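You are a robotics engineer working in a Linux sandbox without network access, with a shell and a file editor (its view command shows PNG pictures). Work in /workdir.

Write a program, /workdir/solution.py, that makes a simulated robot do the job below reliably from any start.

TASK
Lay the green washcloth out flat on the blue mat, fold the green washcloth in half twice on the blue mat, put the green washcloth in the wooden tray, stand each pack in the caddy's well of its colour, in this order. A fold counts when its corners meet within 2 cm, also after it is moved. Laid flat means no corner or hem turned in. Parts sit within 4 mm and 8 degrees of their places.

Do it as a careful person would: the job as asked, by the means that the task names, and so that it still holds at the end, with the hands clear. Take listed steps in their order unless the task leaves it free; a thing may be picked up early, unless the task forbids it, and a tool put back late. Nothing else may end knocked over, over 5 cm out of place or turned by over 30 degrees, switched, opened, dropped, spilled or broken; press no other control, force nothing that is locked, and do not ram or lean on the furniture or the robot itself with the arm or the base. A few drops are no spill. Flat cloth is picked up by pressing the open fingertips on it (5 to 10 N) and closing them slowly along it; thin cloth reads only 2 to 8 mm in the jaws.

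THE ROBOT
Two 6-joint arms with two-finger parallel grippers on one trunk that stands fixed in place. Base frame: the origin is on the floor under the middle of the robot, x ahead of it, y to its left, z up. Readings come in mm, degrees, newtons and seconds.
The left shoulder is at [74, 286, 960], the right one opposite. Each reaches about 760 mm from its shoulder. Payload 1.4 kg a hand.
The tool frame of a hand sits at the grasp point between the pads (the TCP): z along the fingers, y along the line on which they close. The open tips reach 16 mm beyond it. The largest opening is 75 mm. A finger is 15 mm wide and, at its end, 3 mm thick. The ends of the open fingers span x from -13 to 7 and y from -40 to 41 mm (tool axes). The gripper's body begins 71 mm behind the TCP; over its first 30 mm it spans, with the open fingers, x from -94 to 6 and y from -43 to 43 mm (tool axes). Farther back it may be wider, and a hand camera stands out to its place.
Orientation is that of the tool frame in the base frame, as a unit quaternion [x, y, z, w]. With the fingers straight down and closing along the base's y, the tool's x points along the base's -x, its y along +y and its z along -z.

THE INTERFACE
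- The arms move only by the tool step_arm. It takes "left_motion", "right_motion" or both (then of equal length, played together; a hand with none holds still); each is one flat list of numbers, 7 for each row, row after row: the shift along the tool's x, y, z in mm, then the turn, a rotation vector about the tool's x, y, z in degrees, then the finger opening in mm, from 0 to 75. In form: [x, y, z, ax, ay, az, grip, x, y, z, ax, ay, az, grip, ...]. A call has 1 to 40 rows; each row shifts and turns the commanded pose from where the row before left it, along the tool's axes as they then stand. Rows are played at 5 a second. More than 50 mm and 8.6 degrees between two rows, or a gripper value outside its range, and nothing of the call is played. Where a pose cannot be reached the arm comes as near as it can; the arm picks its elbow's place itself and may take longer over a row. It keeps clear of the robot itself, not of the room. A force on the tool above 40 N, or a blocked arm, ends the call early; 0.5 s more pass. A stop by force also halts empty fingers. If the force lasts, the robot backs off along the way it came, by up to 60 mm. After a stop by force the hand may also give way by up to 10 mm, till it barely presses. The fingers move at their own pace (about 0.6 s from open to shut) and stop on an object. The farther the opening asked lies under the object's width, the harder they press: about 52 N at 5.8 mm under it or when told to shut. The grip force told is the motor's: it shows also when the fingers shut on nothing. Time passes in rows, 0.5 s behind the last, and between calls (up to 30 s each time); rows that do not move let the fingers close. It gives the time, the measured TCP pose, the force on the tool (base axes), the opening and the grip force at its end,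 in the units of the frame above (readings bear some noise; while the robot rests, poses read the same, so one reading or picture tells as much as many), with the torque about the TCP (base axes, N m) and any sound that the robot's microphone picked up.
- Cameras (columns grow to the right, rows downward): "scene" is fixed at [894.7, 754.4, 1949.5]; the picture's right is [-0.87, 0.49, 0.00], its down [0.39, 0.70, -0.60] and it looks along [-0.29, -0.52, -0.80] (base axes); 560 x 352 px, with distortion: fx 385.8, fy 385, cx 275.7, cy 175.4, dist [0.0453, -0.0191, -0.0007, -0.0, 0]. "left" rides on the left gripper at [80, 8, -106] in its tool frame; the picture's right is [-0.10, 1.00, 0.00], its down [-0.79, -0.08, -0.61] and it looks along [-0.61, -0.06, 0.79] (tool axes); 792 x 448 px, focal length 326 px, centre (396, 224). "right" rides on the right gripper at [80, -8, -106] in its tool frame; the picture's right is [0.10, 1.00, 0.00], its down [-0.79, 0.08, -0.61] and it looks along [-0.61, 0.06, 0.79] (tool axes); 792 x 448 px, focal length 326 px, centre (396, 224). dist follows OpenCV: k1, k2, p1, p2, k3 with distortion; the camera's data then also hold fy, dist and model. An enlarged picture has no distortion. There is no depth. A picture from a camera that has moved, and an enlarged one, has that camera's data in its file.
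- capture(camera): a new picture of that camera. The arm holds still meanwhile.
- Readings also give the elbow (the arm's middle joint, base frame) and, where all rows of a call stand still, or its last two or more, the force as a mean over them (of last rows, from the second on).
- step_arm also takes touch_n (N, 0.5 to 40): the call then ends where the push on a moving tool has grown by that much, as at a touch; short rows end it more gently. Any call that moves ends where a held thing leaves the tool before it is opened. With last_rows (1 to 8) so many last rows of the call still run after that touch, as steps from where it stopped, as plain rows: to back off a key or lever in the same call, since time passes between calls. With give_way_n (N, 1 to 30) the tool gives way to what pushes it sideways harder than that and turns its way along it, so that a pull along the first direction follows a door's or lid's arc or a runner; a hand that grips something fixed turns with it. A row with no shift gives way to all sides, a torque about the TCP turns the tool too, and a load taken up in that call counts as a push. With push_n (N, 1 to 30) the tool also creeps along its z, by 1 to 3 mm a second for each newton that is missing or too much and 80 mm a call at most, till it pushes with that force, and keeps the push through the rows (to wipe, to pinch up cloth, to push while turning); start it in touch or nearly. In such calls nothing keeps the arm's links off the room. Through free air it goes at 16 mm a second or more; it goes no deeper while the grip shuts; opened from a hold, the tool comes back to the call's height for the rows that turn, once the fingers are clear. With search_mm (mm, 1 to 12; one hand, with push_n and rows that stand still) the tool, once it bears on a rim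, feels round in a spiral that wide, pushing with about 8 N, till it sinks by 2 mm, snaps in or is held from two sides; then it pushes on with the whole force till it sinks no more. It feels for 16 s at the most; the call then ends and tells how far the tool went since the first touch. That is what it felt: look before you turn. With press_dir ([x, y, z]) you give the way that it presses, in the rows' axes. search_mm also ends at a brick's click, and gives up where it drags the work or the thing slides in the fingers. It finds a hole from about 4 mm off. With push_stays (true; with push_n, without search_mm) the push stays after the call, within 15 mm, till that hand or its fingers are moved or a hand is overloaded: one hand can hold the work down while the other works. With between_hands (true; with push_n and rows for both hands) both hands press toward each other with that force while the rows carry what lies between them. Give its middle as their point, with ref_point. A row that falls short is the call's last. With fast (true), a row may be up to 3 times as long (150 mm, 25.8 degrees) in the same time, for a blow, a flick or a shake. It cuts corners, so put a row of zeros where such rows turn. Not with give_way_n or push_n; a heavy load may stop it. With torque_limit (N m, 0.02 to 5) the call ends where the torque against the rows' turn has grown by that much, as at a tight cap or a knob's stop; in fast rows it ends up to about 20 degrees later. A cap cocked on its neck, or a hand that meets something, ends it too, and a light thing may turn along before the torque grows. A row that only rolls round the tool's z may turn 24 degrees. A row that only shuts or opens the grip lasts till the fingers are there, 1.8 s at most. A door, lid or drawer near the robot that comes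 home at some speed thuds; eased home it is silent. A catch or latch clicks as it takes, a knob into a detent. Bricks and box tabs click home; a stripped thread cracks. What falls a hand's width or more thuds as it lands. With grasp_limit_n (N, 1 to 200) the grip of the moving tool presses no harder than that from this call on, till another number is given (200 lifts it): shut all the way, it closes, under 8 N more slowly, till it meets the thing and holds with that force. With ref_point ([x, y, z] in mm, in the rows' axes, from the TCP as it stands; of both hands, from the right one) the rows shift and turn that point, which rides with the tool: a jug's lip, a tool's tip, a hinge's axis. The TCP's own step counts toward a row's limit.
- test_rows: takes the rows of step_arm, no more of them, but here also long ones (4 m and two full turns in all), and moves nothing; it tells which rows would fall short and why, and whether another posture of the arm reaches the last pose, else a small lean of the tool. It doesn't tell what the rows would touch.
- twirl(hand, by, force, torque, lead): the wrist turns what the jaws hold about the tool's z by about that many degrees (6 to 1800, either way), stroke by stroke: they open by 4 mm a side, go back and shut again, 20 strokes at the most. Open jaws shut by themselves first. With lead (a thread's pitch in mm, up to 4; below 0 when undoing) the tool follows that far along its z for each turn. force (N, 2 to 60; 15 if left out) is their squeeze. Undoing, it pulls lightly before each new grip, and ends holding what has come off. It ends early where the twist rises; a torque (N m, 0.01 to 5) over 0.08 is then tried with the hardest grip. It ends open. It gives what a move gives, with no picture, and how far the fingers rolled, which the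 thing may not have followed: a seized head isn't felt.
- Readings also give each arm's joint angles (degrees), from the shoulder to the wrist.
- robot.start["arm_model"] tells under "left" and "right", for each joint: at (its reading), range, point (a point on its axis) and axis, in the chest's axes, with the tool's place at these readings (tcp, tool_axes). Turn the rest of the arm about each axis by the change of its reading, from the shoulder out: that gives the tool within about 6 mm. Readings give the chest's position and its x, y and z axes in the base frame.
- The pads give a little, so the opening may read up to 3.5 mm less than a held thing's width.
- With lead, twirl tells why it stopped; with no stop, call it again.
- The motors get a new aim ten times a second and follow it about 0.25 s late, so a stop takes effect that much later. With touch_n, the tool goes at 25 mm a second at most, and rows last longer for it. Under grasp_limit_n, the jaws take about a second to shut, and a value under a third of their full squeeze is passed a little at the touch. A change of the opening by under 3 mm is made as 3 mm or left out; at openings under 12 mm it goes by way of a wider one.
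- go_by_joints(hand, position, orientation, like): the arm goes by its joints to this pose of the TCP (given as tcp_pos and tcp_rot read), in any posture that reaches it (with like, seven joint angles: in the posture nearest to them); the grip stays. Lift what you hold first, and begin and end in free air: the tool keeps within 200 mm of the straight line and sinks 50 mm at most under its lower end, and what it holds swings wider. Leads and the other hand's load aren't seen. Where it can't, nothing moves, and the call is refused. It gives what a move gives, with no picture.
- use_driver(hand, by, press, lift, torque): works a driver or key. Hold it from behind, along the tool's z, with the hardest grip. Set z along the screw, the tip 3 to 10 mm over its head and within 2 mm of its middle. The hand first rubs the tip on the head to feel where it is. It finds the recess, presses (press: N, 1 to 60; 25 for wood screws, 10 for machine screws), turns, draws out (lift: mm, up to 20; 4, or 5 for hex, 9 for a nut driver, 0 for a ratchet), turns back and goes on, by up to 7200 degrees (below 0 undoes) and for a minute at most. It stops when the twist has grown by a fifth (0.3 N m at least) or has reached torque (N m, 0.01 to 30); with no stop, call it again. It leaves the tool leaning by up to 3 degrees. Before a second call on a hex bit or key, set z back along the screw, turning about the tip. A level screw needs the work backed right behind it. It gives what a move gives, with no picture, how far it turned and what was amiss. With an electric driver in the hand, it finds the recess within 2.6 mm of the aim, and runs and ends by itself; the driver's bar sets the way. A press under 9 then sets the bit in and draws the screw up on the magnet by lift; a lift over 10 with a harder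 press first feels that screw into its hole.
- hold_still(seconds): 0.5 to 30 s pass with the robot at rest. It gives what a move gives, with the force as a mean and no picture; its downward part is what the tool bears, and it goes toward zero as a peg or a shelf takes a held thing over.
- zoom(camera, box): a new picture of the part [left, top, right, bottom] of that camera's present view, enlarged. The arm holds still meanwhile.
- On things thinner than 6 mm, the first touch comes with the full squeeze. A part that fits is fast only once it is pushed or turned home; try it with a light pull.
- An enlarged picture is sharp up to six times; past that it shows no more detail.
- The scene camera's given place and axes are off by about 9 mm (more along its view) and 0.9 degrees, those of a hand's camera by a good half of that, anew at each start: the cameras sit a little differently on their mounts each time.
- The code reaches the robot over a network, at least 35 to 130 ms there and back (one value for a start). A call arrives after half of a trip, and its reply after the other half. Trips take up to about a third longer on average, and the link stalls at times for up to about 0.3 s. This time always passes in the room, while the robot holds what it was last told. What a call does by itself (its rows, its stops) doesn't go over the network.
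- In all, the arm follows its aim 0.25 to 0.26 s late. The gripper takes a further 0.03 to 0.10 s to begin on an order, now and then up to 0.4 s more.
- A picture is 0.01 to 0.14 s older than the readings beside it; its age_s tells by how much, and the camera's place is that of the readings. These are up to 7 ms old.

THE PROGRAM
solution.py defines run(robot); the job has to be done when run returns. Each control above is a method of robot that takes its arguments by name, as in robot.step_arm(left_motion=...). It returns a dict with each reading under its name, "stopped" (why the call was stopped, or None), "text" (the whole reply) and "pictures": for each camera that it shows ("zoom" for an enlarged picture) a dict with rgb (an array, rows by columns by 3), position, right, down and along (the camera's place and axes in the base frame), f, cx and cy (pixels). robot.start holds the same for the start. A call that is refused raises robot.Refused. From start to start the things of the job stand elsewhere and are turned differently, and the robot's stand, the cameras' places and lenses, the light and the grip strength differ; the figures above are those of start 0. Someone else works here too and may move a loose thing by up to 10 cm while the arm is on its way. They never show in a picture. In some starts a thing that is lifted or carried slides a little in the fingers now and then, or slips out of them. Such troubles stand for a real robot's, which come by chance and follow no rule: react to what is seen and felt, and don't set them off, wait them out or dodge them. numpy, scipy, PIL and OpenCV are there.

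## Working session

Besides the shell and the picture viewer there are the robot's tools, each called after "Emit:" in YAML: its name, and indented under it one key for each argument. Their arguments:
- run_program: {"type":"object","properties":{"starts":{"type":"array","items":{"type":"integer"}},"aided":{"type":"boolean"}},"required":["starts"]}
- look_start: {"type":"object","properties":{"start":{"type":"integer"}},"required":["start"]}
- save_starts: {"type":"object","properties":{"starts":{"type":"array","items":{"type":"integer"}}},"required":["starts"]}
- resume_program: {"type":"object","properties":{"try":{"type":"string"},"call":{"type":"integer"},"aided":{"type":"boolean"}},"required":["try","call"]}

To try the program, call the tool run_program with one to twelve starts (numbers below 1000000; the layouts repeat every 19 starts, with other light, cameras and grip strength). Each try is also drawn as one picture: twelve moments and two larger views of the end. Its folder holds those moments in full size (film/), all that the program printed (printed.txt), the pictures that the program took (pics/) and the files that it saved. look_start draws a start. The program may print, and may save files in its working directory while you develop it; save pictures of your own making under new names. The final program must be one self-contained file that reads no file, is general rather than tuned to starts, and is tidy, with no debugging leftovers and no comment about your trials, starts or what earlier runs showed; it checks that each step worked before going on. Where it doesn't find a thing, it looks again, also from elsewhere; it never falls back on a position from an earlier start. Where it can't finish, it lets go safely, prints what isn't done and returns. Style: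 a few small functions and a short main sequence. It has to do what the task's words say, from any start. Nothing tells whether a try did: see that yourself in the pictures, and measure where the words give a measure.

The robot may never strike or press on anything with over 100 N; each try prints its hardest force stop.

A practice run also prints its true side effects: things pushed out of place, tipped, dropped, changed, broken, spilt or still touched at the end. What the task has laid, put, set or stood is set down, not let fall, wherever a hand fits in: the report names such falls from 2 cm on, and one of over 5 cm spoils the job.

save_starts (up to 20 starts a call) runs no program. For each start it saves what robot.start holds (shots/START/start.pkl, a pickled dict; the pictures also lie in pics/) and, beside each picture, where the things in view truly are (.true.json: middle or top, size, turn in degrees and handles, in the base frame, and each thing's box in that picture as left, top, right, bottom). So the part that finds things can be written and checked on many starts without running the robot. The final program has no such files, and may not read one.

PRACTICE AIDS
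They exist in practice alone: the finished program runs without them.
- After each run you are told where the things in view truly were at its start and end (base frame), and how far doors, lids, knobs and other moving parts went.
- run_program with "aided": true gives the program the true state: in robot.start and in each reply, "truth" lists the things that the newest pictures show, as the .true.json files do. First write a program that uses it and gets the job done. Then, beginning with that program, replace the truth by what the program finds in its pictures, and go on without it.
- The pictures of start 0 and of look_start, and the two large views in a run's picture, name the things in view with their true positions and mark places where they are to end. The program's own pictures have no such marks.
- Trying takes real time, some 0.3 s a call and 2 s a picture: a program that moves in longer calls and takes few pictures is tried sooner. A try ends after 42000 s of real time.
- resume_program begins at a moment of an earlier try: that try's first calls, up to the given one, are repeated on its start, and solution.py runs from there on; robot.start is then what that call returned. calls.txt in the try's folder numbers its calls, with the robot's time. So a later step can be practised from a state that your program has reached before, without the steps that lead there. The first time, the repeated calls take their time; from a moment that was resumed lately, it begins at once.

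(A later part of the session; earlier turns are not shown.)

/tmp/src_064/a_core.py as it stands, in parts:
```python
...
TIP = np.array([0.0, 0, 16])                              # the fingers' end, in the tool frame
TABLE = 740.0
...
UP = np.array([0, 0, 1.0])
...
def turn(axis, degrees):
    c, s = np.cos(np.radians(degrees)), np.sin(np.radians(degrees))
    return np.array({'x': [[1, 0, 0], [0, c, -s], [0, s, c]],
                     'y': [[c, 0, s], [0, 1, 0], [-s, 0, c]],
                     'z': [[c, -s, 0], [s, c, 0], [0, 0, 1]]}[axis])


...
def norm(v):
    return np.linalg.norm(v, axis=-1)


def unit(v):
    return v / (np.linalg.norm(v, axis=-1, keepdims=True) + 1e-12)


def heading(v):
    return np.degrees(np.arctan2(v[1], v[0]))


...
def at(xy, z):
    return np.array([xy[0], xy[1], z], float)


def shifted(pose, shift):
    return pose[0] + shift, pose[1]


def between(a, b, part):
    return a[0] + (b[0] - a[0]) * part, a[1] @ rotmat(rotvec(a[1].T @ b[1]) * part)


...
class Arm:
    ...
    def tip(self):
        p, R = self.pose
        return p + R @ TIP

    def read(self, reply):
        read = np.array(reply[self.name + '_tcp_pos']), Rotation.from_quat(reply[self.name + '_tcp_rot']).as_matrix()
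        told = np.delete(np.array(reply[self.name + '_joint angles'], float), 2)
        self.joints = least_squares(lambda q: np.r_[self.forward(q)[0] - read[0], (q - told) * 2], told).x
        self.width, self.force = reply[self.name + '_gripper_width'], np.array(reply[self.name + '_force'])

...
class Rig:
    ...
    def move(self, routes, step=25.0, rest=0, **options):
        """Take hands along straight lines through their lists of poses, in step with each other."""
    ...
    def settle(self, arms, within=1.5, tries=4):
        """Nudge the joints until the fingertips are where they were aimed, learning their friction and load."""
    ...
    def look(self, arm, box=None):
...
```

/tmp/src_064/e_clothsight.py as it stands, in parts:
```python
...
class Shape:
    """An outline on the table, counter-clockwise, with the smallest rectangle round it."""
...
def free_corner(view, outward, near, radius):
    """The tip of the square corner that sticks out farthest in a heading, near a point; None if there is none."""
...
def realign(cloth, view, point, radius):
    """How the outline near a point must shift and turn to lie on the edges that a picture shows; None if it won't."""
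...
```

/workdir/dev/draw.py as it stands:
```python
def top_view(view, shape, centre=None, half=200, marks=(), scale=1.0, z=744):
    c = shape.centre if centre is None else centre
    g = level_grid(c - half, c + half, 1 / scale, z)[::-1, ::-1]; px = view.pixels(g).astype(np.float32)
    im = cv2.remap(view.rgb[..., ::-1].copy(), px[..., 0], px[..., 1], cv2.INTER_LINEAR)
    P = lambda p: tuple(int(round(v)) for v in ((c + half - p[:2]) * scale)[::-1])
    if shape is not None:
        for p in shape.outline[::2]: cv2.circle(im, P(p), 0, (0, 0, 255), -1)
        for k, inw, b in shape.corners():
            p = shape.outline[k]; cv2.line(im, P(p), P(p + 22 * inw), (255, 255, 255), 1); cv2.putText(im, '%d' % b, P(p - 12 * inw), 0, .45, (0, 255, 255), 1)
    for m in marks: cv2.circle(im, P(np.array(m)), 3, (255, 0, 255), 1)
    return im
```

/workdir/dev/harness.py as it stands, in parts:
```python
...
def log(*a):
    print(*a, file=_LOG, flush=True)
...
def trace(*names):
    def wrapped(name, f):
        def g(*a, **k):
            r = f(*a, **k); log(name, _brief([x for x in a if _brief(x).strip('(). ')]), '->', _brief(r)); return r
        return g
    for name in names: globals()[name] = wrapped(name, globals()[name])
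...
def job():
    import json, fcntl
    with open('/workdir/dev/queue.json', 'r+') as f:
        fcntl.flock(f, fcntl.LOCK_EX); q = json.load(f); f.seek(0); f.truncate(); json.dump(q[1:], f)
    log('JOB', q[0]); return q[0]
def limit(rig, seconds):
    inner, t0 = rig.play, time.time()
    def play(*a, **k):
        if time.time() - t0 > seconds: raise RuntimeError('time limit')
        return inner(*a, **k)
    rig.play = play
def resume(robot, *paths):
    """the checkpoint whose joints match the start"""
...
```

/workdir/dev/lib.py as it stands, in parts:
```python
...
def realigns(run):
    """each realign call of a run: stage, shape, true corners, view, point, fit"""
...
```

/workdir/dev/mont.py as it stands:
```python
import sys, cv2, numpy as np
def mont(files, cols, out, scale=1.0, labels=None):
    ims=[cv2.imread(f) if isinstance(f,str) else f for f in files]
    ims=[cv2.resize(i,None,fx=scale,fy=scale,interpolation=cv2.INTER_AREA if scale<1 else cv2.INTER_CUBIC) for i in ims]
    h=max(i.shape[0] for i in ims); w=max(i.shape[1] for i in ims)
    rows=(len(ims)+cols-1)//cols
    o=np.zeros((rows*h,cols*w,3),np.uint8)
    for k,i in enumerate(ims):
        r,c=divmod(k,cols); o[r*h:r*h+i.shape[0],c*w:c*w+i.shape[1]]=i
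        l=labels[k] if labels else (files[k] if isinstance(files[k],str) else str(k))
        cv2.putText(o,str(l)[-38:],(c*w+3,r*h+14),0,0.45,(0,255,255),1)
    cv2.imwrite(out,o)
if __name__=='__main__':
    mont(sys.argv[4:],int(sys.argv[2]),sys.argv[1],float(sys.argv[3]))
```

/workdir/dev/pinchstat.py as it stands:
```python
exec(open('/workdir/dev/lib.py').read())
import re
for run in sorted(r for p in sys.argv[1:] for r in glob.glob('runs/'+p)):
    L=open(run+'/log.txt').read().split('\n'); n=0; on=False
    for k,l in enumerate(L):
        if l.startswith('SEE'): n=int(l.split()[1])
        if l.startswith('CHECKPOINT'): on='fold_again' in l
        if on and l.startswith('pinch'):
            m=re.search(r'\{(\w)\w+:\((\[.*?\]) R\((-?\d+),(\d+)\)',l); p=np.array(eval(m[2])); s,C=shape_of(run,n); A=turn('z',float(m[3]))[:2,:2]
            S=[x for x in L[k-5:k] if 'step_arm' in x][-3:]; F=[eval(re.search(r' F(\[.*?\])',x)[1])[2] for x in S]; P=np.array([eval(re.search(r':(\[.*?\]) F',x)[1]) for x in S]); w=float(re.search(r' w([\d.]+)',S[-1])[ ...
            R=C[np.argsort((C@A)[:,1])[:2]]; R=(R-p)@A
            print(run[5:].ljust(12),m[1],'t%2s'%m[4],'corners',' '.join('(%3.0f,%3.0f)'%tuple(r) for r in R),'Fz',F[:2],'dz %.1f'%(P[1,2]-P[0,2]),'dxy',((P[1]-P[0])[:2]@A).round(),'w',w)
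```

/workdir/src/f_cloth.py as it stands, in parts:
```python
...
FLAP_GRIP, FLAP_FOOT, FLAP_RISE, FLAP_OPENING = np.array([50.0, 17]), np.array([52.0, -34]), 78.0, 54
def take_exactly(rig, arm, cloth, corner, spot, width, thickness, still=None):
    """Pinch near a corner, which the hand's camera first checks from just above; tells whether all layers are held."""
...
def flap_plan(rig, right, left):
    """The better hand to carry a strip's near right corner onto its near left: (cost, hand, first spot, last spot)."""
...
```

```bash
cd /workdir && python3 dev/flapstat.py '064*' '052*' '056*' '055*' '054*' '053*' 2>&1 | tail -30; python3 dev/foldstat.py '064*'
```

```text
052_start11 r seenL-L1 (  5,  1) seenR-L4 (  5,  6) fit1 ( -1, -2) drag ( -1,-10) fit2 ( -3,-10) goal-L1 ( 54,-35) L4-goal (-54, 35) L3-goal (-46, 48) 4-1 (  0,  0)
052_start15 l seenL-L1 (  4, -2) seenR-L4 (  6,  1) fit1 (  1, -3) drag ( -9, -8) fit2 ( -1,-12) goal-L1 ( 64,-38) L4-goal (-61, 30) L3-goal (-50, 44) 4-1 (  3, -8)
052_start18 r seenL-L1 (  1, -2) seenR-L4 (  0,  4) fit1 (  3, -1) drag ( -7,-13) fit2 ( -1, -2) goal-L1 ( 58,-29) L4-goal (-61, 32) L3-goal (-51, 41) 4-1 ( -3,  4)
052_start5  l seenL-L1 (  4,  1) seenR-L4 (  2,  6) fit1 ( -1, -4) drag ( -6,-14) fit2 ( -0,-12) goal-L1 ( 62,-28) L4-goal (-57, 31) L3-goal (-50, 42) 4-1 (  4,  3)
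056_start10 l seenL-L1 (  3,  2) seenR-L4 (  1,  4) fit1 ( -1, -2) drag ( -3,-13) fit2 ( -3,-13) goal-L1 ( 55,-29) L4-goal (-41, 30) L3-goal (-46, 42) 4-1 ( 14,  1)
056_start17 r seenL-L1 (  4, -2) seenR-L4 (  4,  2) fit1 (  0, -1) drag (-10,-26) fit2 ( -3, -6) goal-L1 ( 63,-19) L4-goal (-57, 17) L3-goal (-63, 25) 4-1 (  6, -1)
056_start7  l seenL-L1 (  4,  3) seenR-L4 ( -4,  4) fit1 ( 25, -1) drag (  3,-10) fit2 (  3, -8) goal-L1 ( 56,-26) L4-goal (-88, 23) L3-goal (-51, 32) 4-1 (-32, -3)
056_start8  l seenL-L1 (  1, -0) seenR-L4 (  4,  6) fit1 (  1, -6) drag (  4,  0) fit2 (  1, -9) goal-L1 ( 50,-41) L4-goal (-57, 35) L3-goal (-54, 46) 4-1 ( -7, -5)
064_start0  r seenL-L1 (  2, -6) seenR-L4 (  4,  2) fit1 ( -1, -2) drag ( -8,-14) fit2 ( -5, -3) goal-L1 ( 56,-32) L4-goal (-57, 19) L3-goal (-59, 26) 4-1 ( -1,-13)
064_start12 l seenL-L1 (  1,  0) seenR-L4 (  2,  5) fit1 ( -1, -2) drag ( -2, -6) fit2 (  0, -9) goal-L1 ( 55,-33) L4-goal (-56, 22) L3-goal (-49, 38) 4-1 ( -1,-12)
064_start14 l seenL-L1 ( -0, -1) seenR-L4 (  1,  3) fit1 (  3, -6) drag ( -7,-16) fit2 (  4,-15) goal-L1 ( 63,-31) L4-goal (-50, 19) L3-goal (-55, 37) 4-1 ( 13,-11)
064_start3  l seenL-L1 (  1, -0) seenR-L4 (  5,  4) fit1 (  0, -5) drag ( -6, -8) fit2 ( -1,-10) goal-L1 ( 58,-33) L4-goal (-56, 23) L3-goal (-60, 34) 4-1 (  3,-10)
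064_start4  l seenL-L1 ( -7,-10) seenR-L4 (  3, -4) fit1 ( -0, -0) drag ( -4,-12) fit2 (  5,-10) goal-L1 ( 55,-40) L4-goal (-56, 45) L3-goal (-67, 24) 4-1 ( -1,  6)
064_start6  l seenL-L1 ( -1, -3) seenR-L4 (  2,  1) fit1 (  1, -3) drag (-10,-20) fit2 (  2, -7) goal-L1 ( 63,-21) L4-goal (-56, 39) L3-goal (-54, 46) 4-1 (  7, 17)
064_start7  l seenL-L1 (  4,  6) seenR-L4 ( -1,  4) fit1 (  2,  0) drag (  0, -7) fit2 ( -3,-11) goal-L1 ( 53,-29) L4-goal (-68, 16) L3-goal (-65, 33) 4-1 (-15,-13)
064_start9  r seenL-L1 (  3, -1) seenR-L4 (  4,  4) fit1 ( -2, -1) drag ( -7,-13) fit2 ( -3, -8) goal-L1 ( 58,-33) L4-goal (-49, 32) L3-goal (-44, 45) 4-1 ( 10, -1)
064_start0   f1 L(  7,  5) R( -3, 11) | 2-1(  7,  6) 3-4( -3,  7) 4-1(  0,-13) sp 20 | tray 13 dz 18
064_start12  f1 L(  1, -4) R( -4, 10) | 2-1(  2, -2) 3-4(  8, 16) 4-1( -1,-11) sp 18 | tray 23 dz 16
064_start14  f1 L(  0,  0) R( -8, 10) | 2-1(  2,  3) 3-4( -5, 18) 4-1( 13,-11) sp 19 | tray 19 dz 18
064_start3   f1 L(  1, -2) R( -6,  9) | 2-1(  0,  0) 3-4( -4, 11) 4-1(  2,-10) sp 12 | tray 11 dz 17
064_start4   f1 L( -5, -6) R( -1,  5) | 2-1( -8, -7) 3-4( 10, 21) 4-1(-11,-15) sp 23 | tray 31 dz 8
064_start6   f1 L( -2, -2) R( -3, 10) | 2-1( -3,  0) 3-4(  1,  8) 4-1(  7, 18) sp 28 | tray 19 dz 24
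064_start7   f1 L(  1,  3) R( -4, 11) | 2-1(  3,  3) 3-4(  3, 17) 4-1(-15,-14) sp 25 | tray 30 dz 11
064_start9   f1 L(  1, -2) R( -2,  8) | 2-1(  1,  0) 3-4(  4, 12) 4-1( 10,  0) sp 18 | tray 17 dz 19
mean [ 0.5 -0.9 -3.7  9.2  0.5  0.4  1.8 13.8  0.6 -7.  20.4]
sd   [ 3.1  3.4  2.1  1.9  4.2  3.6  5.2  4.7  9.1 10.4  4.7]
```

```bash
cd /workdir && cat > /tmp/a.py <<'E'
exec(open('/workdir/dev/lib.py').read())
ims=[]
for run in ['runs/064_start%d'%k for k in (7,14,6,9)]:
    R=[r for r in realigns(run) if r[0].startswith('fold_again')]
    for st,k,s,C,v,p,fit in R[-2:]:
        ims.append(v.rgb[...,::-1])
cv2.imwrite('/tmp/m.png',np.vstack([np.hstack(ims[i:i+2]) for i in range(0,8,2)]))
E
python3 /tmp/a.py
```

```text
(no output)
```

View /tmp/m.png

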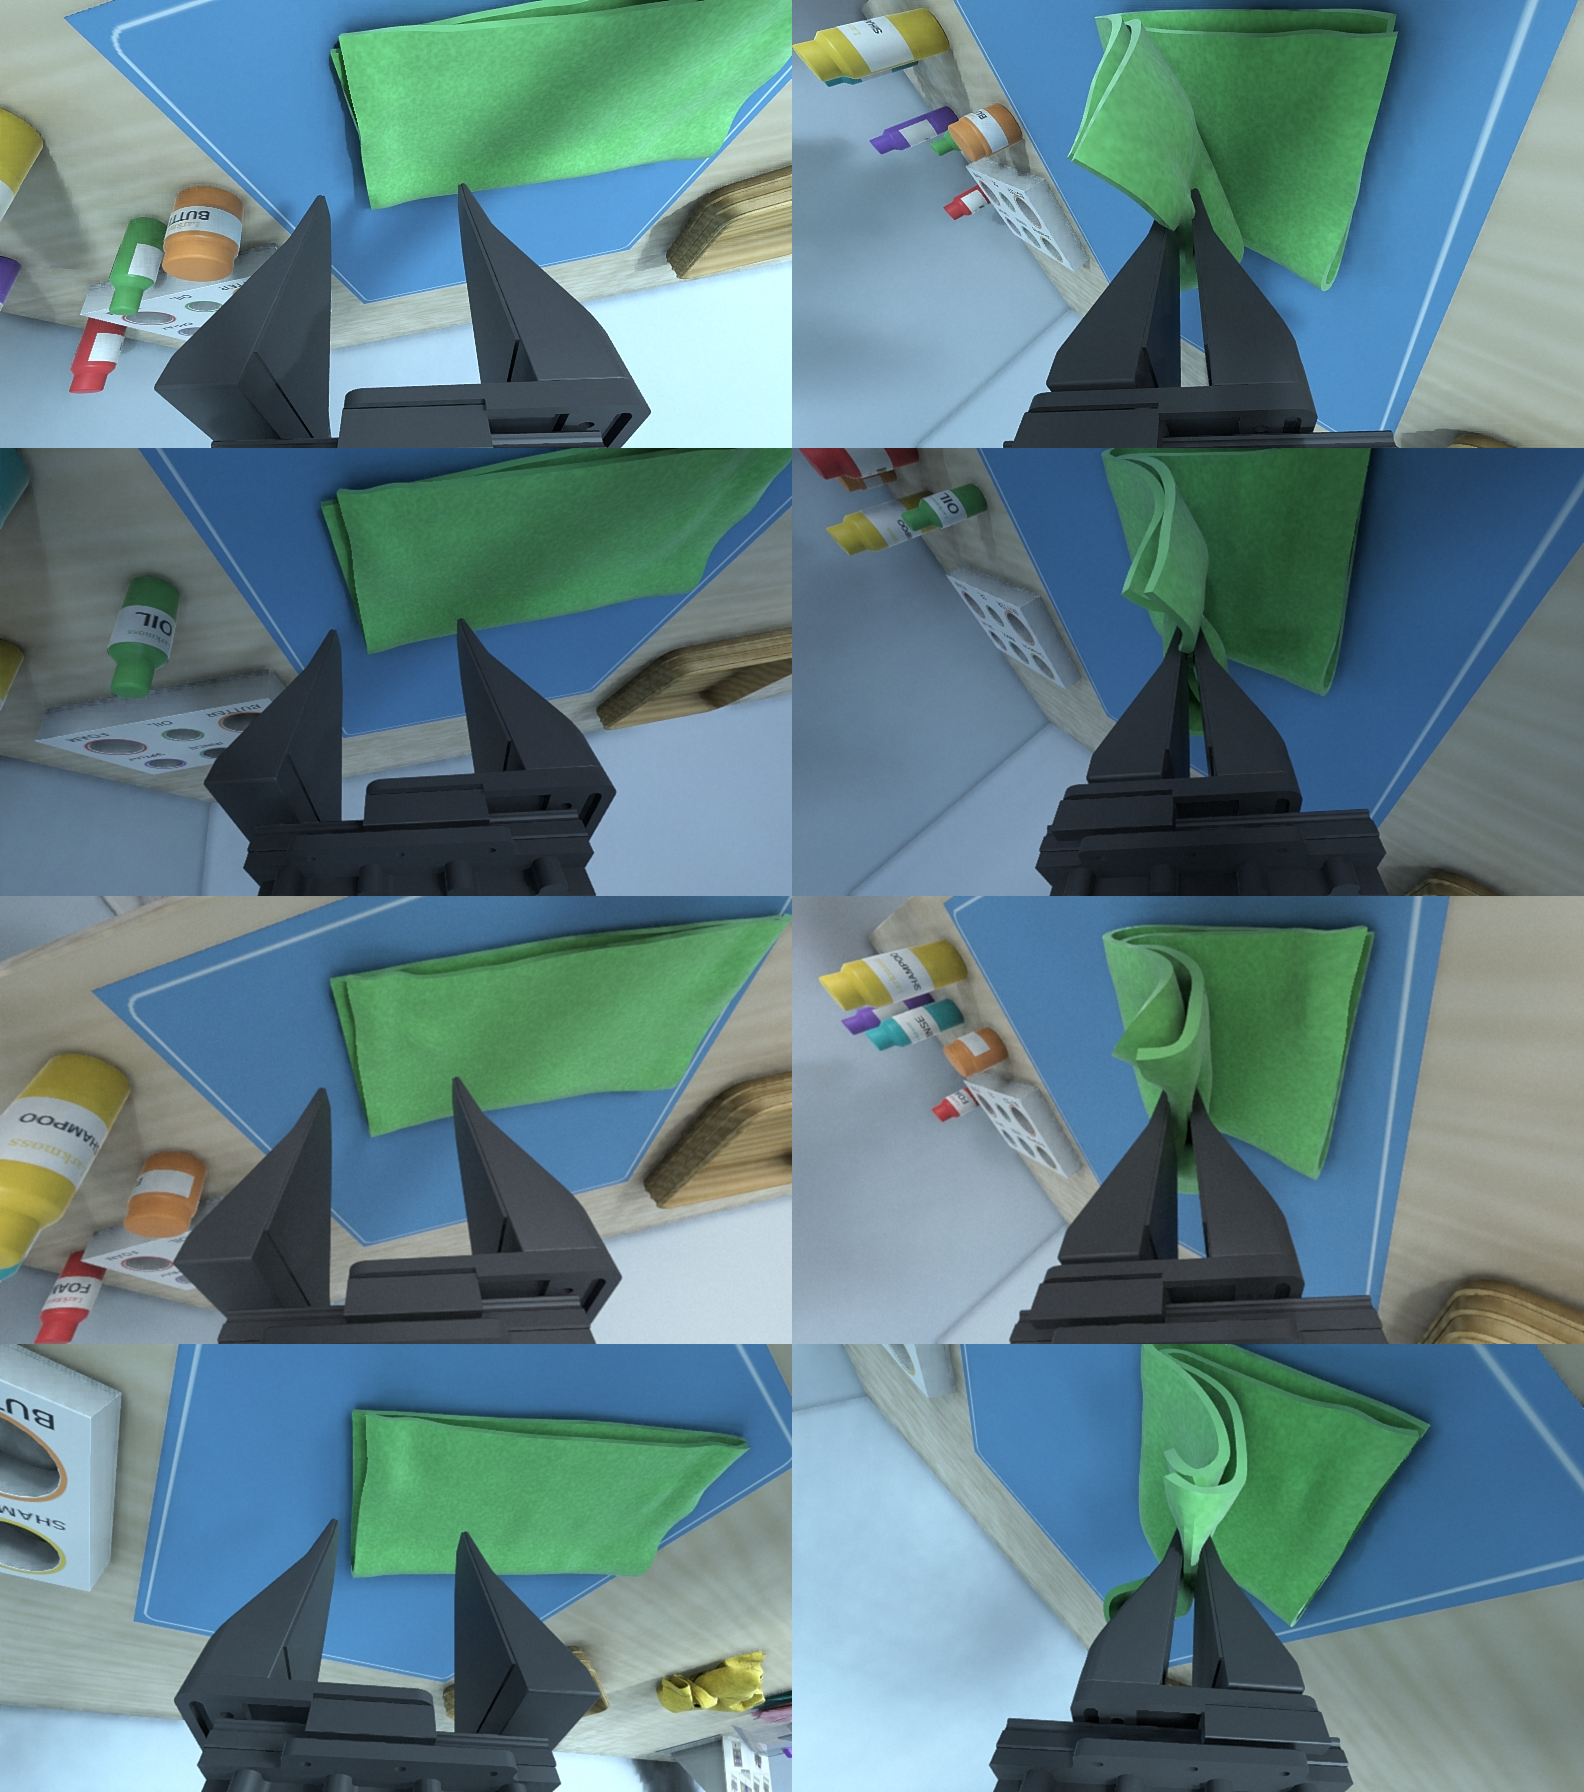

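```bash
cd /workdir && cat src/c_room.py && grep -h CHECKPOINT runs/064_start{7,14,9,12,6,0}/log.txt | tr '\n' ' '; cat dev/build.sh; python3 dev/pinchstat.py '064*' 2>&1 | tail -12
```

```text
# ---------------------------------------------------------------- keeping clear

class Block:
    """An upright box with rounded edges that stands on the table; a cylinder has no size, only a radius."""

    def __init__(self, centre, top, size=(0, 0), yaw=0.0, radius=0.0):
        self.centre, self.top, self.radius = np.array(centre[:2], float), top, radius
        self.size, self.yaw = np.array(size, float), yaw

    def distance(self, points):
        out = np.abs((points[..., :2] - self.centre) @ turn('z', self.yaw)[:2, :2]) - self.size / 2
        side = norm(np.maximum(out, 0)) + np.minimum(out.max(-1), 0) - self.radius
        above = points[..., 2] - self.top
        return np.where((side > 0) & (above > 0), np.hypot(side, above), np.maximum(side, above))


TRUNK = [Block((-338, 0), 855, (1000, 850)), Block((60, 300), 1026, radius=64), Block((60, -300), 1026, radius=64)]


def box_points(xs, ys, zs, step=14):
    axes = [np.linspace(a, b, int(np.ceil(abs(b - a) / step)) + 1) for a, b in (xs, ys, zs)]
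    return np.array(list(itertools.product(*axes)))


def hand_shape(width, shapes={}):
    """Points of the fingers and of the rest of the hand, in the tool frame."""
    half = int(np.ceil(width / 2))
    if half not in shapes:
        finger = np.concatenate([box_points((back, 7), (half, half + thick), (z, z), 9) for z, back, thick in
                                 ((16, -7, 3), (5, -12, 4), (-8, -17, 7), (-22, -23, 11), (-36, -32, 15), (-50, -42, 19))])
        wide = max(45, half + 24)
        body = np.concatenate([box_points((-94, 7), (-wide, wide), (-62, -62)), box_points((-94, 7), (-wide, wide), (-90, -90), 25),
                               box_points((-78, -10), (-34, 34), (-200, -115), 34), box_points((-10, 76), (0, 0), (-122, -122)),
                               box_points((72, 102), (-22, 22), (-130, -98), 16)])
        shapes[half] = np.concatenate([finger, finger * [1, -1, 1]]), body
    return shapes[half]


def hand_points(pose, width):
    return [pose[0] + part @ pose[1].T for part in hand_shape(width)]


def clearance(pose, width, blocks):
    """The least distance from a hand to the blocks, and from all but its fingers to the table; none near the trunk."""
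    fingers, body = hand_points(pose, width)
    points = np.concatenate([fingers, body])
    needed = np.where((points - pose[0]) @ pose[1][:, 0] > 10, 6, 23)      # the camera may come closer
    if any((block.distance(points) < needed).any() for block in TRUNK):
        return -100.0
    return min([body[:, 2].min() - TABLE] + [block.distance(points).min() for block in blocks])


def tip_pose(point, z, R):
    """The pose that has the fingertips over a point, their lowest corner at the height z."""
    return at(point, z + 6.5 * abs(R[2, 0])) - R @ TIP, R


def leaning(arm, point, heights, yaw, least=0, most=80, roll=0):
    """The most upright hand of this heading and roll that reaches the point at all the heights; None if none does."""
    away = 1 if abs(wrap(yaw - arm.bearing(point))) <= 90 else -1
    for tilt in range(least, most + 1, 3):
        R = turn('z', yaw) @ turn('x', roll) @ facing(0, away * tilt)
        if all(arm.reaches(tip_pose(point, z, R)) for z in heights):
            return R
    return None


def tilt_of(R):
    return np.degrees(np.arccos(np.clip(-R[2, 2], -1, 1)))


def yaw_of(R):
    return heading(R[:, 1]) - 90


def hand_poses(arm, point, heights, yaw, blocks, width, slack=60, period=360):
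    """Hand orientations that work at a point, as (cost, R): the nearer the heading and the more upright, the cheaper."""
    found = []
    for flip, off in itertools.product(range(0, 360, period), range(-slack, slack + 1, 15)):
        R = leaning(arm, point, heights, yaw + flip + off)
        if R is not None and all(clearance(tip_pose(point, z, R), width, blocks) > 9 for z in heights):
            roll = abs(wrap(yaw_of(R) - arm.bearing(point)))
            found.append((abs(off) + 0.6 * tilt_of(R) + 0.3 * max(0, roll - 60), R))
    return sorted(found, key=lambda item: item[0])


CHECKPOINT lay_flat1 35 CHECKPOINT fold_once1 74 CHECKPOINT fold_again1 97 CHECKPOINT fold_again2 105 CHECKPOINT fold_again3 119 CHECKPOINT into_tray1 138 CHECKPOINT packs 159 CHECKPOINT lay_flat1 35 CHECKPOINT fold_once1 81 CHECKPOINT fold_again1 118 CHECKPOINT into_tray1 141 CHECKPOINT packs 164 CHECKPOINT lay_flat1 31 CHECKPOINT fold_once1 105 CHECKPOINT fold_again1 132 CHECKPOINT fold_again2 143 CHECKPOINT into_tray1 163 CHECKPOINT packs 184 CHECKPOINT lay_flat1 35 CHECKPOINT fold_once1 76 CHECKPOINT fold_again1 105 CHECKPOINT fold_again2 123 CHECKPOINT fold_again3 136 CHECKPOINT into_tray1 155 CHECKPOINT packs 178 CHECKPOINT lay_flat1 35 CHECKPOINT fold_once1 76 CHECKPOINT fold_once2 109 CHECKPOINT fold_again1 132 CHECKPOINT fold_again2 146 CHECKPOINT into_tray1 165 CHECKPOINT packs 186 CHECKPOINT lay_flat1 33 CHECKPOINT fold_once1 88 CHECKPOINT fold_again1 115 CHECKPOINT fold_again2 126 CHECKPOINT into_tray1 146 CHECKPOINT packs 167 #!/bin/bash
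# usage: dev/build.sh experiment.py  -> solution.py
cd /workdir; cat $(ls src/[a-y]_*.py) dev/harness.py "$1" > solution.py; python3 -m py_compile solution.py && echo built
064_start0   r t11 corners (-53,-18) (-56, -8) Fz [7.5, 4.0] dz 4.7 dxy [ 7. 17.] w 6.8
064_start12  l t25 corners (-53,-17) (-56, -7) Fz [4.9, 2.7] dz 5.4 dxy [ 6. 15.] w 5.2
064_start12  l t17 corners (-51,-20) (-51,-14) Fz [6.4, 2.7] dz 2.1 dxy [ 8. 18.] w 7.0
064_start14  l t25 corners (-54,-13) (-62, -3) Fz [7.0, 2.4] dz 4.3 dxy [ 6. 14.] w 6.1
064_start3   l t17 corners (-56,-16) (-61, -8) Fz [6.7, 3.5] dz 4.7 dxy [ 8. 13.] w 7.4
064_start4   l t 8 corners (-52,-17) (-52,-13) Fz [6.7, 3.4] dz 5.3 dxy [ 3. 14.] w 7.4
064_start6   l t14 corners (-53,-15) (-57, -5) Fz [7.2, 2.6] dz 2.0 dxy [ 6. 16.] w 7.6
064_start7   l t19 corners (-49,-20) (-54, -9) Fz [4.8, 2.4] dz 1.7 dxy [ 3. 17.] w 4.3
064_start7   l t22 corners (-51,-21) (-59,-15) Fz [4.4, 1.4] dz 1.7 dxy [ 5. 15.] w 7.0
064_start9   r t11 corners (-52,-20) (-54,-11) Fz [7.9, 2.7] dz 4.2 dxy [ 8. 17.] w 7.3
```

```bash
cd /workdir && cat > dev/e35.py <<'E'
# fold 2 variants from a fold_again checkpoint
trace('pinch','realign')
def run(robot):
    rig,more=resume(robot,'06[4-9]*/ck_fold_again*.pkl'); limit(rig,400); J=job()
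    strip=Shape.__new__(Shape); strip.__dict__.update(more['args'][0])
    globals().update({k:np.array(v,float) if isinstance(v,list) else v for k,v in J.items() if k.isupper()})
    right, left = strip.tip(strip.yaw - 115), strip.tip(strip.yaw + 135); across=unit(left-right); A=turn('z',heading(across)-90)[:2,:2]
    cost, arm, spot, end = flap_plan(rig, right, left); order=[]
    def M(tag,pic=False):
        rig.robot.capture(camera='scene'); C=np.array(rig.robot.truth['green washcloth']['own_corners'],float); C[:,:2]=(C[:,:2]+rig.off-left)@A; C[:,2]-=740
        if not order:
            o=np.argsort(-C[:,1]); a,b=o[:2],o[2:]; order.extend([*a[np.argsort(C[a,2])],*b[np.argsort(-C[b,2])]])
        C=C[order]; t=np.r_[(arm.tip[:2]-left)@A,arm.tip[2]-740]; f=lambda p:'(%4.0f,%4.0f,%3.0f)'%tuple(p)
        log('M',tag.ljust(6),'tip',f(t),'w%.1f'%arm.width,*map(f,C),'sp %.0f'%max(norm(a[:2]-b[:2]) for a in C for b in C))
        if pic: cv2.imwrite('v_%s.png'%tag,rig.look(arm).rgb[...,::-1])
    try:
        log('M',arm.name,'tilt %.0f %.0f'%(np.degrees(np.arcsin(abs(spot[1][2,0]))),np.degrees(np.arcsin(abs(end[1][2,0])))),J); M('start')
        ok=take_exactly(rig, arm, strip, right, spot, FLAP_OPENING, 0.9, left if J.get('still',1) else None); M('held',1)
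        first,(goal,last)=spot[1],end; start=arm.tip[:2]
        def arc(parts,end):
            poses=[]
            for part in parts:
                R = between((start, first), (start, last), part)[1]
                point = start + (end - start) * (1 - np.cos(np.pi * part)) / 2
                poses.append((at(point, TABLE + J.get('low',18) + FLAP_RISE * np.sin(np.pi * part)) - R @ TIP, R))
            return rig.move({arm: poses}, 15, rest=1)
        arc(np.linspace(0.1, 0.8, 8), goal - 15 * across); M('0.8',1)
        def fix():
            v=rig.look(arm); fit=realign(strip,v,left,100); c=free_corner(v,strip.yaw+135,left,60)
            log('M fit',None if fit is None else (fit[:2]@A).round(),'corner',None if c is None else ((c-left)@A).round()); return goal if fit is None else goal+fit[:2]
        g=fix(); arc([0.9],g); M('0.9',1); fix(); arc([1],g); rig.settle([arm],1.5,1); M('1.0',1); fix()
        jaws = arm.aim[1][:, 1]; arm.grip=width=36
        rig.move({arm: [shifted(arm.aim, jaws * np.clip(3 * jaws[2], -1, 1) * (width - arm.width) / 2)]}, 4, rest=2); M('open',1)
        back = -35 * arm.aim[1][:, 2]
        rig.move({arm: [shifted(arm.aim, back * [1.3, 1.3, 1]), shifted(arm.aim, back + UP * 60)]}, 12); M('end',1)
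    except Exception as e:
        log(traceback.format_exc()); print('EXC',e)
E
echo '[{}, {"FLAP_GRIP":[26,17],"FLAP_FOOT":[28,-32]}, {"FLAP_GRIP":[16,17],"FLAP_FOOT":[18,-32]}]' > dev/queue.json; dev/build.sh dev/e35.py
```

```text
built
```

Emit:
resume_program:
  try: "runs/064_start14"
  call: 118
  aided: true

```text
start 14: the program ran to its end; ended at 252 s after 29 calls; force stops 0; side effects: none; picture: runs/065_start14/film.png
truly, at the start (base frame, mm): green washcloth middle [460.0, 364.0, 755.0], its own corners [[539.0, 356.0, 746.0], [523.0, 292.0, 745.0], [381.0, 232.0, 743.0], [373.0, 481.0, 743.0]], 51% lying open; blue mat top [528.0, 0.0, 741.0], turned -90.0 degrees; towel basket top [735.0, 336.0, 745.0], turned -90.0 degrees; baby shampoo bottle middle [432.0, -367.0, 795.0], turned 134.0 degrees; hair rinse bottle middle [328.0, -250.0, 790.0], turned 162.0 degrees; curl spray can middle [328.0, -404.0, 792.0], turned 132.0 degrees; hair butter jar middle [384.0, -467.0, 767.0], turned 10.0 degrees; scalp oil bottle middle [412.0, -236.0, 775.0], turned -150.0 degrees; hair foam bottle middle [364.0, -343.0, 782.0], turned 71.0 degrees; white hair wash caddy middle [588.0, -310.0, 755.0], turned -90.0 degrees
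truly, at the end (base frame, mm): green washcloth middle [423.0, 63.0, 754.0], its own corners [[357.0, 116.0, 750.0], [355.0, 111.0, 745.0], [361.0, 117.0, 762.0], [354.0, 126.0, 758.0]], 27% lying open; blue mat top [528.0, 0.0, 741.0], turned -90.0 degrees; towel basket top [735.0, 336.0, 745.0], turned -90.0 degrees; baby shampoo bottle middle [432.0, -367.0, 795.0], turned 134.0 degrees; hair rinse bottle middle [328.0, -250.0, 790.0], turned 162.0 degrees; curl spray can middle [328.0, -404.0, 792.0], turned 132.0 degrees; hair butter jar middle [384.0, -467.0, 767.0], turned 10.0 degrees; scalp oil bottle middle [412.0, -236.0, 775.0], turned -150.0 degrees; hair foam bottle middle [364.0, -343.0, 782.0], turned 71.0 degrees; white hair wash caddy middle [588.0, -310.0, 755.0], turned -90.0 degrees; wooden tray middle [735.0, 336.0, 760.0], turned -90.0 degrees
```

Emit:
resume_program:
  try: "runs/064_start14"
  call: 118
  aided: true

```text
start 14: the program ran to its end; ended at 251 s after 28 calls; force stops 0; side effects: none; picture: runs/066_start14/film.png
truly, at the start (base frame, mm): green washcloth middle [460.0, 364.0, 755.0], its own corners [[539.0, 356.0, 746.0], [523.0, 292.0, 745.0], [381.0, 232.0, 743.0], [373.0, 481.0, 743.0]], 51% lying open; blue mat top [528.0, 0.0, 741.0], turned -90.0 degrees; towel basket top [735.0, 336.0, 745.0], turned -90.0 degrees; baby shampoo bottle middle [432.0, -367.0, 795.0], turned 134.0 degrees; hair rinse bottle middle [328.0, -250.0, 790.0], turned 162.0 degrees; curl spray can middle [328.0, -404.0, 792.0], turned 132.0 degrees; hair butter jar middle [384.0, -467.0, 767.0], turned 10.0 degrees; scalp oil bottle middle [412.0, -236.0, 775.0], turned -150.0 degrees; hair foam bottle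 middle [364.0, -343.0, 782.0], turned 71.0 degrees; white hair wash caddy middle [588.0, -310.0, 755.0], turned -90.0 degrees
truly, at the end (base frame, mm): green washcloth middle [415.0, 64.0, 753.0], its own corners [[362.0, 133.0, 750.0], [359.0, 131.0, 745.0], [360.0, 118.0, 769.0], [356.0, 132.0, 760.0]], 27% lying open; blue mat top [528.0, 0.0, 741.0], turned -90.0 degrees; towel basket top [735.0, 336.0, 745.0], turned -90.0 degrees; baby shampoo bottle middle [432.0, -367.0, 795.0], turned 134.0 degrees; hair rinse bottle middle [328.0, -250.0, 790.0], turned 162.0 degrees; curl spray can middle [328.0, -404.0, 792.0], turned 132.0 degrees; hair butter jar middle [384.0, -467.0, 767.0], turned 10.0 degrees; scalp oil bottle middle [412.0, -236.0, 775.0], turned -150.0 degrees; hair foam bottle middle [364.0, -343.0, 782.0], turned 71.0 degrees; white hair wash caddy middle [588.0, -310.0, 755.0], turned -90.0 degrees; wooden tray middle [735.0, 336.0, 760.0], turned -90.0 degrees
```

Emit:
resume_program:
  try: "runs/064_start14"
  call: 118
  aided: true

```text
start 14: the program ran to its end; ended at 253 s after 29 calls; force stops 0; side effects: none; picture: runs/067_start14/film.png
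truly, at the start (base frame, mm): green washcloth middle [460.0, 364.0, 755.0], its own corners [[539.0, 356.0, 746.0], [523.0, 292.0, 745.0], [381.0, 232.0, 743.0], [373.0, 481.0, 743.0]], 51% lying open; blue mat top [528.0, 0.0, 741.0], turned -90.0 degrees; towel basket top [735.0, 336.0, 745.0], turned -90.0 degrees; baby shampoo bottle middle [432.0, -367.0, 795.0], turned 134.0 degrees; hair rinse bottle middle [328.0, -250.0, 790.0], turned 162.0 degrees; curl spray can middle [328.0, -404.0, 792.0], turned 132.0 degrees; hair butter jar middle [384.0, -467.0, 767.0], turned 10.0 degrees; scalp oil bottle middle [412.0, -236.0, 775.0], turned -150.0 degrees; hair foam bottle middle [364.0, -343.0, 782.0], turned 71.0 degrees; white hair wash caddy middle [588.0, -310.0, 755.0], turned -90.0 degrees
truly, at the end (base frame, mm): green washcloth middle [410.0, 72.0, 753.0], its own corners [[360.0, 146.0, 750.0], [357.0, 143.0, 745.0], [363.0, 130.0, 769.0], [358.0, 142.0, 759.0]], 27% lying open; blue mat top [528.0, 0.0, 741.0], turned -90.0 degrees; towel basket top [735.0, 336.0, 745.0], turned -90.0 degrees; baby shampoo bottle middle [432.0, -367.0, 795.0], turned 134.0 degrees; hair rinse bottle middle [328.0, -250.0, 790.0], turned 162.0 degrees; curl spray can middle [328.0, -404.0, 792.0], turned 132.0 degrees; hair butter jar middle [384.0, -467.0, 767.0], turned 10.0 degrees; scalp oil bottle middle [412.0, -236.0, 775.0], turned -150.0 degrees; hair foam bottle middle [364.0, -343.0, 782.0], turned 71.0 degrees; white hair wash caddy middle [588.0, -310.0, 755.0], turned -90.0 degrees; wooden tray middle [735.0, 336.0, 760.0], turned -90.0 degrees
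```

```bash
cd /workdir; grep -h '^M\|Error' runs/06[5-7]*/log.txt
```

```text
M left tilt 24 0 {}
M start  tip (  63,-125,176) w74.9 (   0,   1,  5) (   0,   1, 10) (  -8,-246,  8) (  -1,-256,  4) sp 257
M held   tip (  57,-232, 14) w7.0 (  -4, -17,  5) (  -2, -13, 10) (  12,-259, 15) (  26,-265, 13) sp 253
M 0.8    tip (  53, -61, 62) w7.0 (  -4, -16,  5) (  -3, -13, 10) (  13, -66, 92) (  25, -71, 96) sp 64
M fit [ -3. -18.] corner None
M 0.9    tip (  49, -50, 39) w7.0 (  -4, -16,  5) (  -3, -13, 10) (   9, -50, 71) (  22, -55, 74) sp 49
M fit [ -5. -18.] corner [ -7. -20.]
M 1.0    tip (  51, -51, 21) w7.0 (  -3, -18,  6) (  -0, -15, 10) (  15, -43, 57) (  28, -48, 59) sp 43
M fit [ -4. -20.] corner [ -6. -23.]
M open   tip (  48, -58, 28) w35.8 (  -7, -21,  5) (  -5, -17, 10) (  -5,  -9, 27) (   4, -37, 52) sp 30
M end    tip (  44, -30,107) w35.8 ( -12, -22,  5) ( -10, -17, 10) ( -13,  -7, 18) (  -6, -16, 22) sp 15
M left tilt 21 0 {'FLAP_GRIP': [26, 17], 'FLAP_FOOT': [28, -32]}
M start  tip (  63,-125,176) w74.9 (   0,   1,  5) (   0,   1, 10) (  -8,-246,  8) (  -1,-256,  4) sp 257
M held   tip (  36,-229, 18) w6.1 (  -8, -15,  5) (  -6, -11, 10) (   2,-233, 45) (  13,-239, 17) sp 228
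M 0.8    tip (  26, -59, 60) w6.1 (  -6,  -8,  5) (  -3,  -5, 10) (   5, -36, 90) (   5, -59, 70) sp 55
M fit [ -8. -11.] corner [ -9. -12.]
M 0.9    tip (  20, -42, 40) w6.1 (  -4,   3,  5) (  -0,   6, 10) (   2, -15, 67) (   0, -40, 50) sp 46
M fit [-6. -1.] corner [-6. -2.]
M 1.0    tip (  24, -41, 19) w6.1 (   0,  -1,  7) (   2,  -0, 13) (   8,  -8, 44) (   5, -36, 29) sp 36
M fit [-4. -6.] corner None
M open   tip (  19, -50, 29) w36.2 (  -6,  -2,  6) (  -4,  -0, 12) (  -5,  -8, 39) (  -5, -23, 41) sp 23
M end    tip (  17, -22,109) w36.2 (  -8,  -2,  5) (  -5,  -0, 10) ( -11,  -1, 20) (  -7, -15, 29) sp 15
M left tilt 18 0 {'FLAP_GRIP': [16, 17], 'FLAP_FOOT': [18, -32]}
M start  tip (  63,-125,176) w74.9 (   0,   1,  5) (   0,   1, 10) (  -8,-246,  8) (  -1,-256,  4) sp 257
M held   tip (  31,-228, 22) w6.4 (  -9, -13,  5) (  -6, -10,  9) (  11,-232, 52) (  15,-231, 24) sp 222
M 0.8    tip (  19, -58, 65) w6.4 (  -5,  -0,  5) (  -2,   3, 10) (  11, -36, 91) (   7, -54, 70) sp 58
M fit [-6. -3.] corner None
M 0.9    tip (  12, -33, 41) w6.4 (  -1,  11,  5) (   2,  14, 10) (   6,  -7, 64) (   2, -28, 45) sp 42
M fit [-6.  6.] corner [-4.  6.]
M 1.0    tip (  15, -34, 21) w6.4 (  -1,  10,  6) (   2,  12, 11) (  11,  -5, 41) (   6, -26, 25) sp 38
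M fit [-9.  4.] corner [-4.  3.]
M open   tip (  11, -41, 29) w36.2 (  -6,   9,  6) (  -3,  12, 11) (   0,  -1, 40) (   1, -13, 43) sp 25
M end    tip (  11, -15,113) w36.2 (  -9,  10,  5) (  -6,  13, 10) (  -8,   9, 19) (  -4,  -3, 29) sp 16
```

```bash
cd /workdir && python3 dev/mont.py /tmp/m.png 4 0.5 $(for r in 065 066 067; do for t in held 1.0 open end; do echo runs/${r}_start14/v_$t.png; done; done)
```

```text
(no output)
```

View /tmp/m.png

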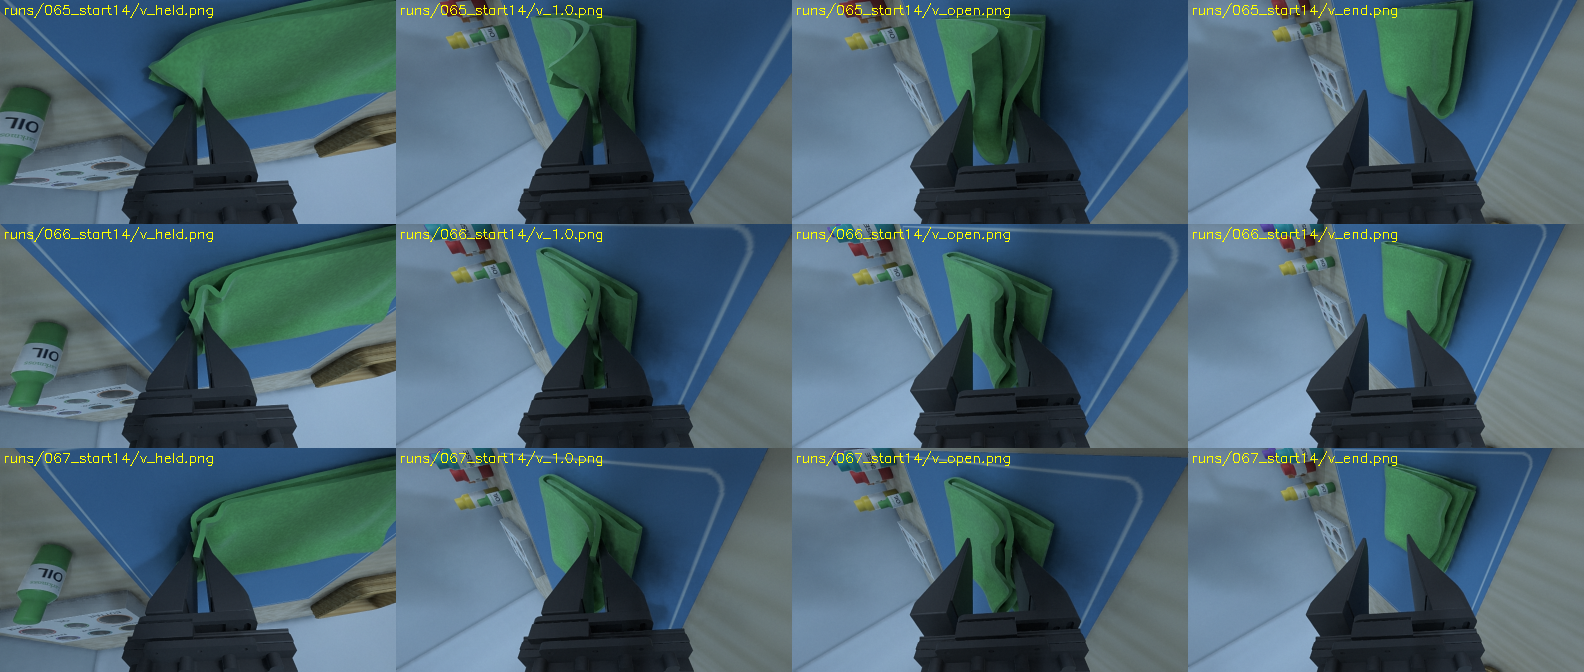

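```bash
cd /workdir && cat > dev/pressstat.py <<'E'
import re,sys,glob,numpy as np
for run in sorted(r for p in sys.argv[1:] for r in glob.glob('runs/'+p)):
    L=open(run+'/log.txt').read().split('\n'); stage=''; out=[]
    for k,l in enumerate(L):
        if l.startswith('CHECKPOINT'): stage=l.split()[1][:-1]
        if l.startswith('pinch'):
            S=[x for x in L[max(0,k-7):k] if 'step_arm' in x]
            for h in 'lr':
                R=[re.search(h+r':(\[.*?\]) F(\[.*?\]) w(-?[\d.]+)',x) for x in S]
                if not R[-1]: continue
                R=[(eval(m[1]),eval(m[2]),float(m[3])) for m in R if m]; j=max(i for i,r in enumerate(R) if r[2]>30)
                out.append('%s %s F %.1f>%.1f>%.1f w%.1f'%(stage[-5:],h,R[j-1][1][2],R[j][1][2],R[j+1][1][2],R[-1][2]))
    print(run[5:],' | '.join(out))
E
python3 dev/pressstat.py '064*' '06[567]*'
```

```text
064_start0 _flat l F 0.0>5.4>4.8 w3.1 | _flat l F 0.1>4.5>2.7 w3.1 | _flat r F -0.5>4.5>2.3 w4.1 | _flat l F -0.8>5.5>4.4 w4.8 | _flat r F -0.1>5.5>5.4 w4.1 | _once l F 0.4>5.7>3.0 w4.1 | _once r F 0.2>6.1>5.6 w4.1 | again r F 0.9>7.5>4.0 w6.8 | _tray l F 0.1>11.1>6.9 w7.5
064_start12 _flat l F -0.3>6.4>5.0 w2.4 | _flat l F 0.0>6.0>3.1 w3.5 | _flat r F -0.6>5.5>3.8 w3.8 | _once l F -0.6>6.9>5.0 w4.2 | _once r F -0.8>7.3>6.4 w3.5 | again l F -0.2>4.9>2.7 w5.2 | again l F 0.4>6.4>2.7 w7.0 | _tray l F 0.6>6.0>2.2 w9.1
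064_start14 _flat r F -0.6>4.4>4.1 w6.7 | _flat l F 0.2>7.5>4.2 w3.8 | _flat r F -0.9>5.2>3.7 w3.8 | _once l F -0.7>7.6>4.7 w4.2 | _once r F -0.1>6.6>5.0 w3.8 | again l F 0.3>7.0>2.4 w6.1 | _tray l F 23.3>5.0>0.1 w7.7
064_start3 _flat l F -0.5>6.1>6.9 w3.9 | _flat l F 0.1>4.5>1.9 w4.7 | _flat r F -0.2>6.7>4.4 w4.3 | _once l F -1.1>5.5>7.3 w5.1 | _once r F -0.1>5.4>4.4 w4.3 | again l F 0.1>6.7>3.5 w7.4 | _tray l F -0.7>13.5>11.0 w8.6
064_start4 _flat l F 0.0>7.7>8.6 w4.2 | _flat r F -0.3>4.8>4.6 w5.8 | _flat l F 0.1>6.2>5.0 w3.8 | _flat r F -0.5>6.5>3.8 w5.1 | _once l F 0.0>4.9>4.5 w3.5 | _once r F 0.0>7.0>4.0 w3.8 | again l F 0.4>6.7>3.4 w7.4 | _tray l F 1.0>8.9>6.3 w11.2
064_start6 _flat l F 0.0>5.2>4.2 w4.6 | _flat l F -0.3>5.9>4.0 w2.7 | _flat r F -0.2>1.2>0.5 w2.7 | _once l F -0.4>4.5>4.7 w4.9 | _once r F -0.8>6.1>5.5 w3.8 | _once l F -0.3>5.4>4.5 w4.6 | _once r F 0.0>6.1>4.2 w4.2 | again l F -0.1>7.2>2.6 w7.6 | _tray l F -1.1>8.7>6.8 w8.4
064_start7 _flat l F 0.9>5.7>5.7 w4.1 | _flat l F -0.1>4.8>2.7 w4.1 | _flat r F -0.3>5.9>2.5 w4.1 | _once l F 0.4>8.4>6.6 w4.3 | _once r F -0.5>6.0>6.6 w3.8 | again l F 0.4>4.8>2.4 w4.3 | again l F -0.5>4.4>1.4 w7.0 | _tray l F -1.1>14.2>11.9 w11.3
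064_start9 _flat r F -0.8>3.4>3.8 w4.3 | _flat l F 0.0>4.1>2.3 w3.6 | _flat r F 0.3>5.9>4.1 w4.0 | _flat l F -0.1>4.6>3.7 w4.0 | _flat r F 0.5>5.8>6.5 w3.6 | _flat l F 0.2>5.5>3.7 w4.0 | _flat r F -1.0>5.7>6.0 w3.6 | _once l F -0.4>5.1>2.8 w4.0 | _once r F -0.2>5.0>7.1 w3.6 | again r F 0.2>7.9>2.7 w7.3 | _tray l F 0.1>5.1>4.9 w7.6
065_start14  l F 0.0>8.0>3.2 w7.0
066_start14  l F 0.7>8.2>3.1 w6.1
067_start14  l F 1.2>7.9>3.1 w6.4
```

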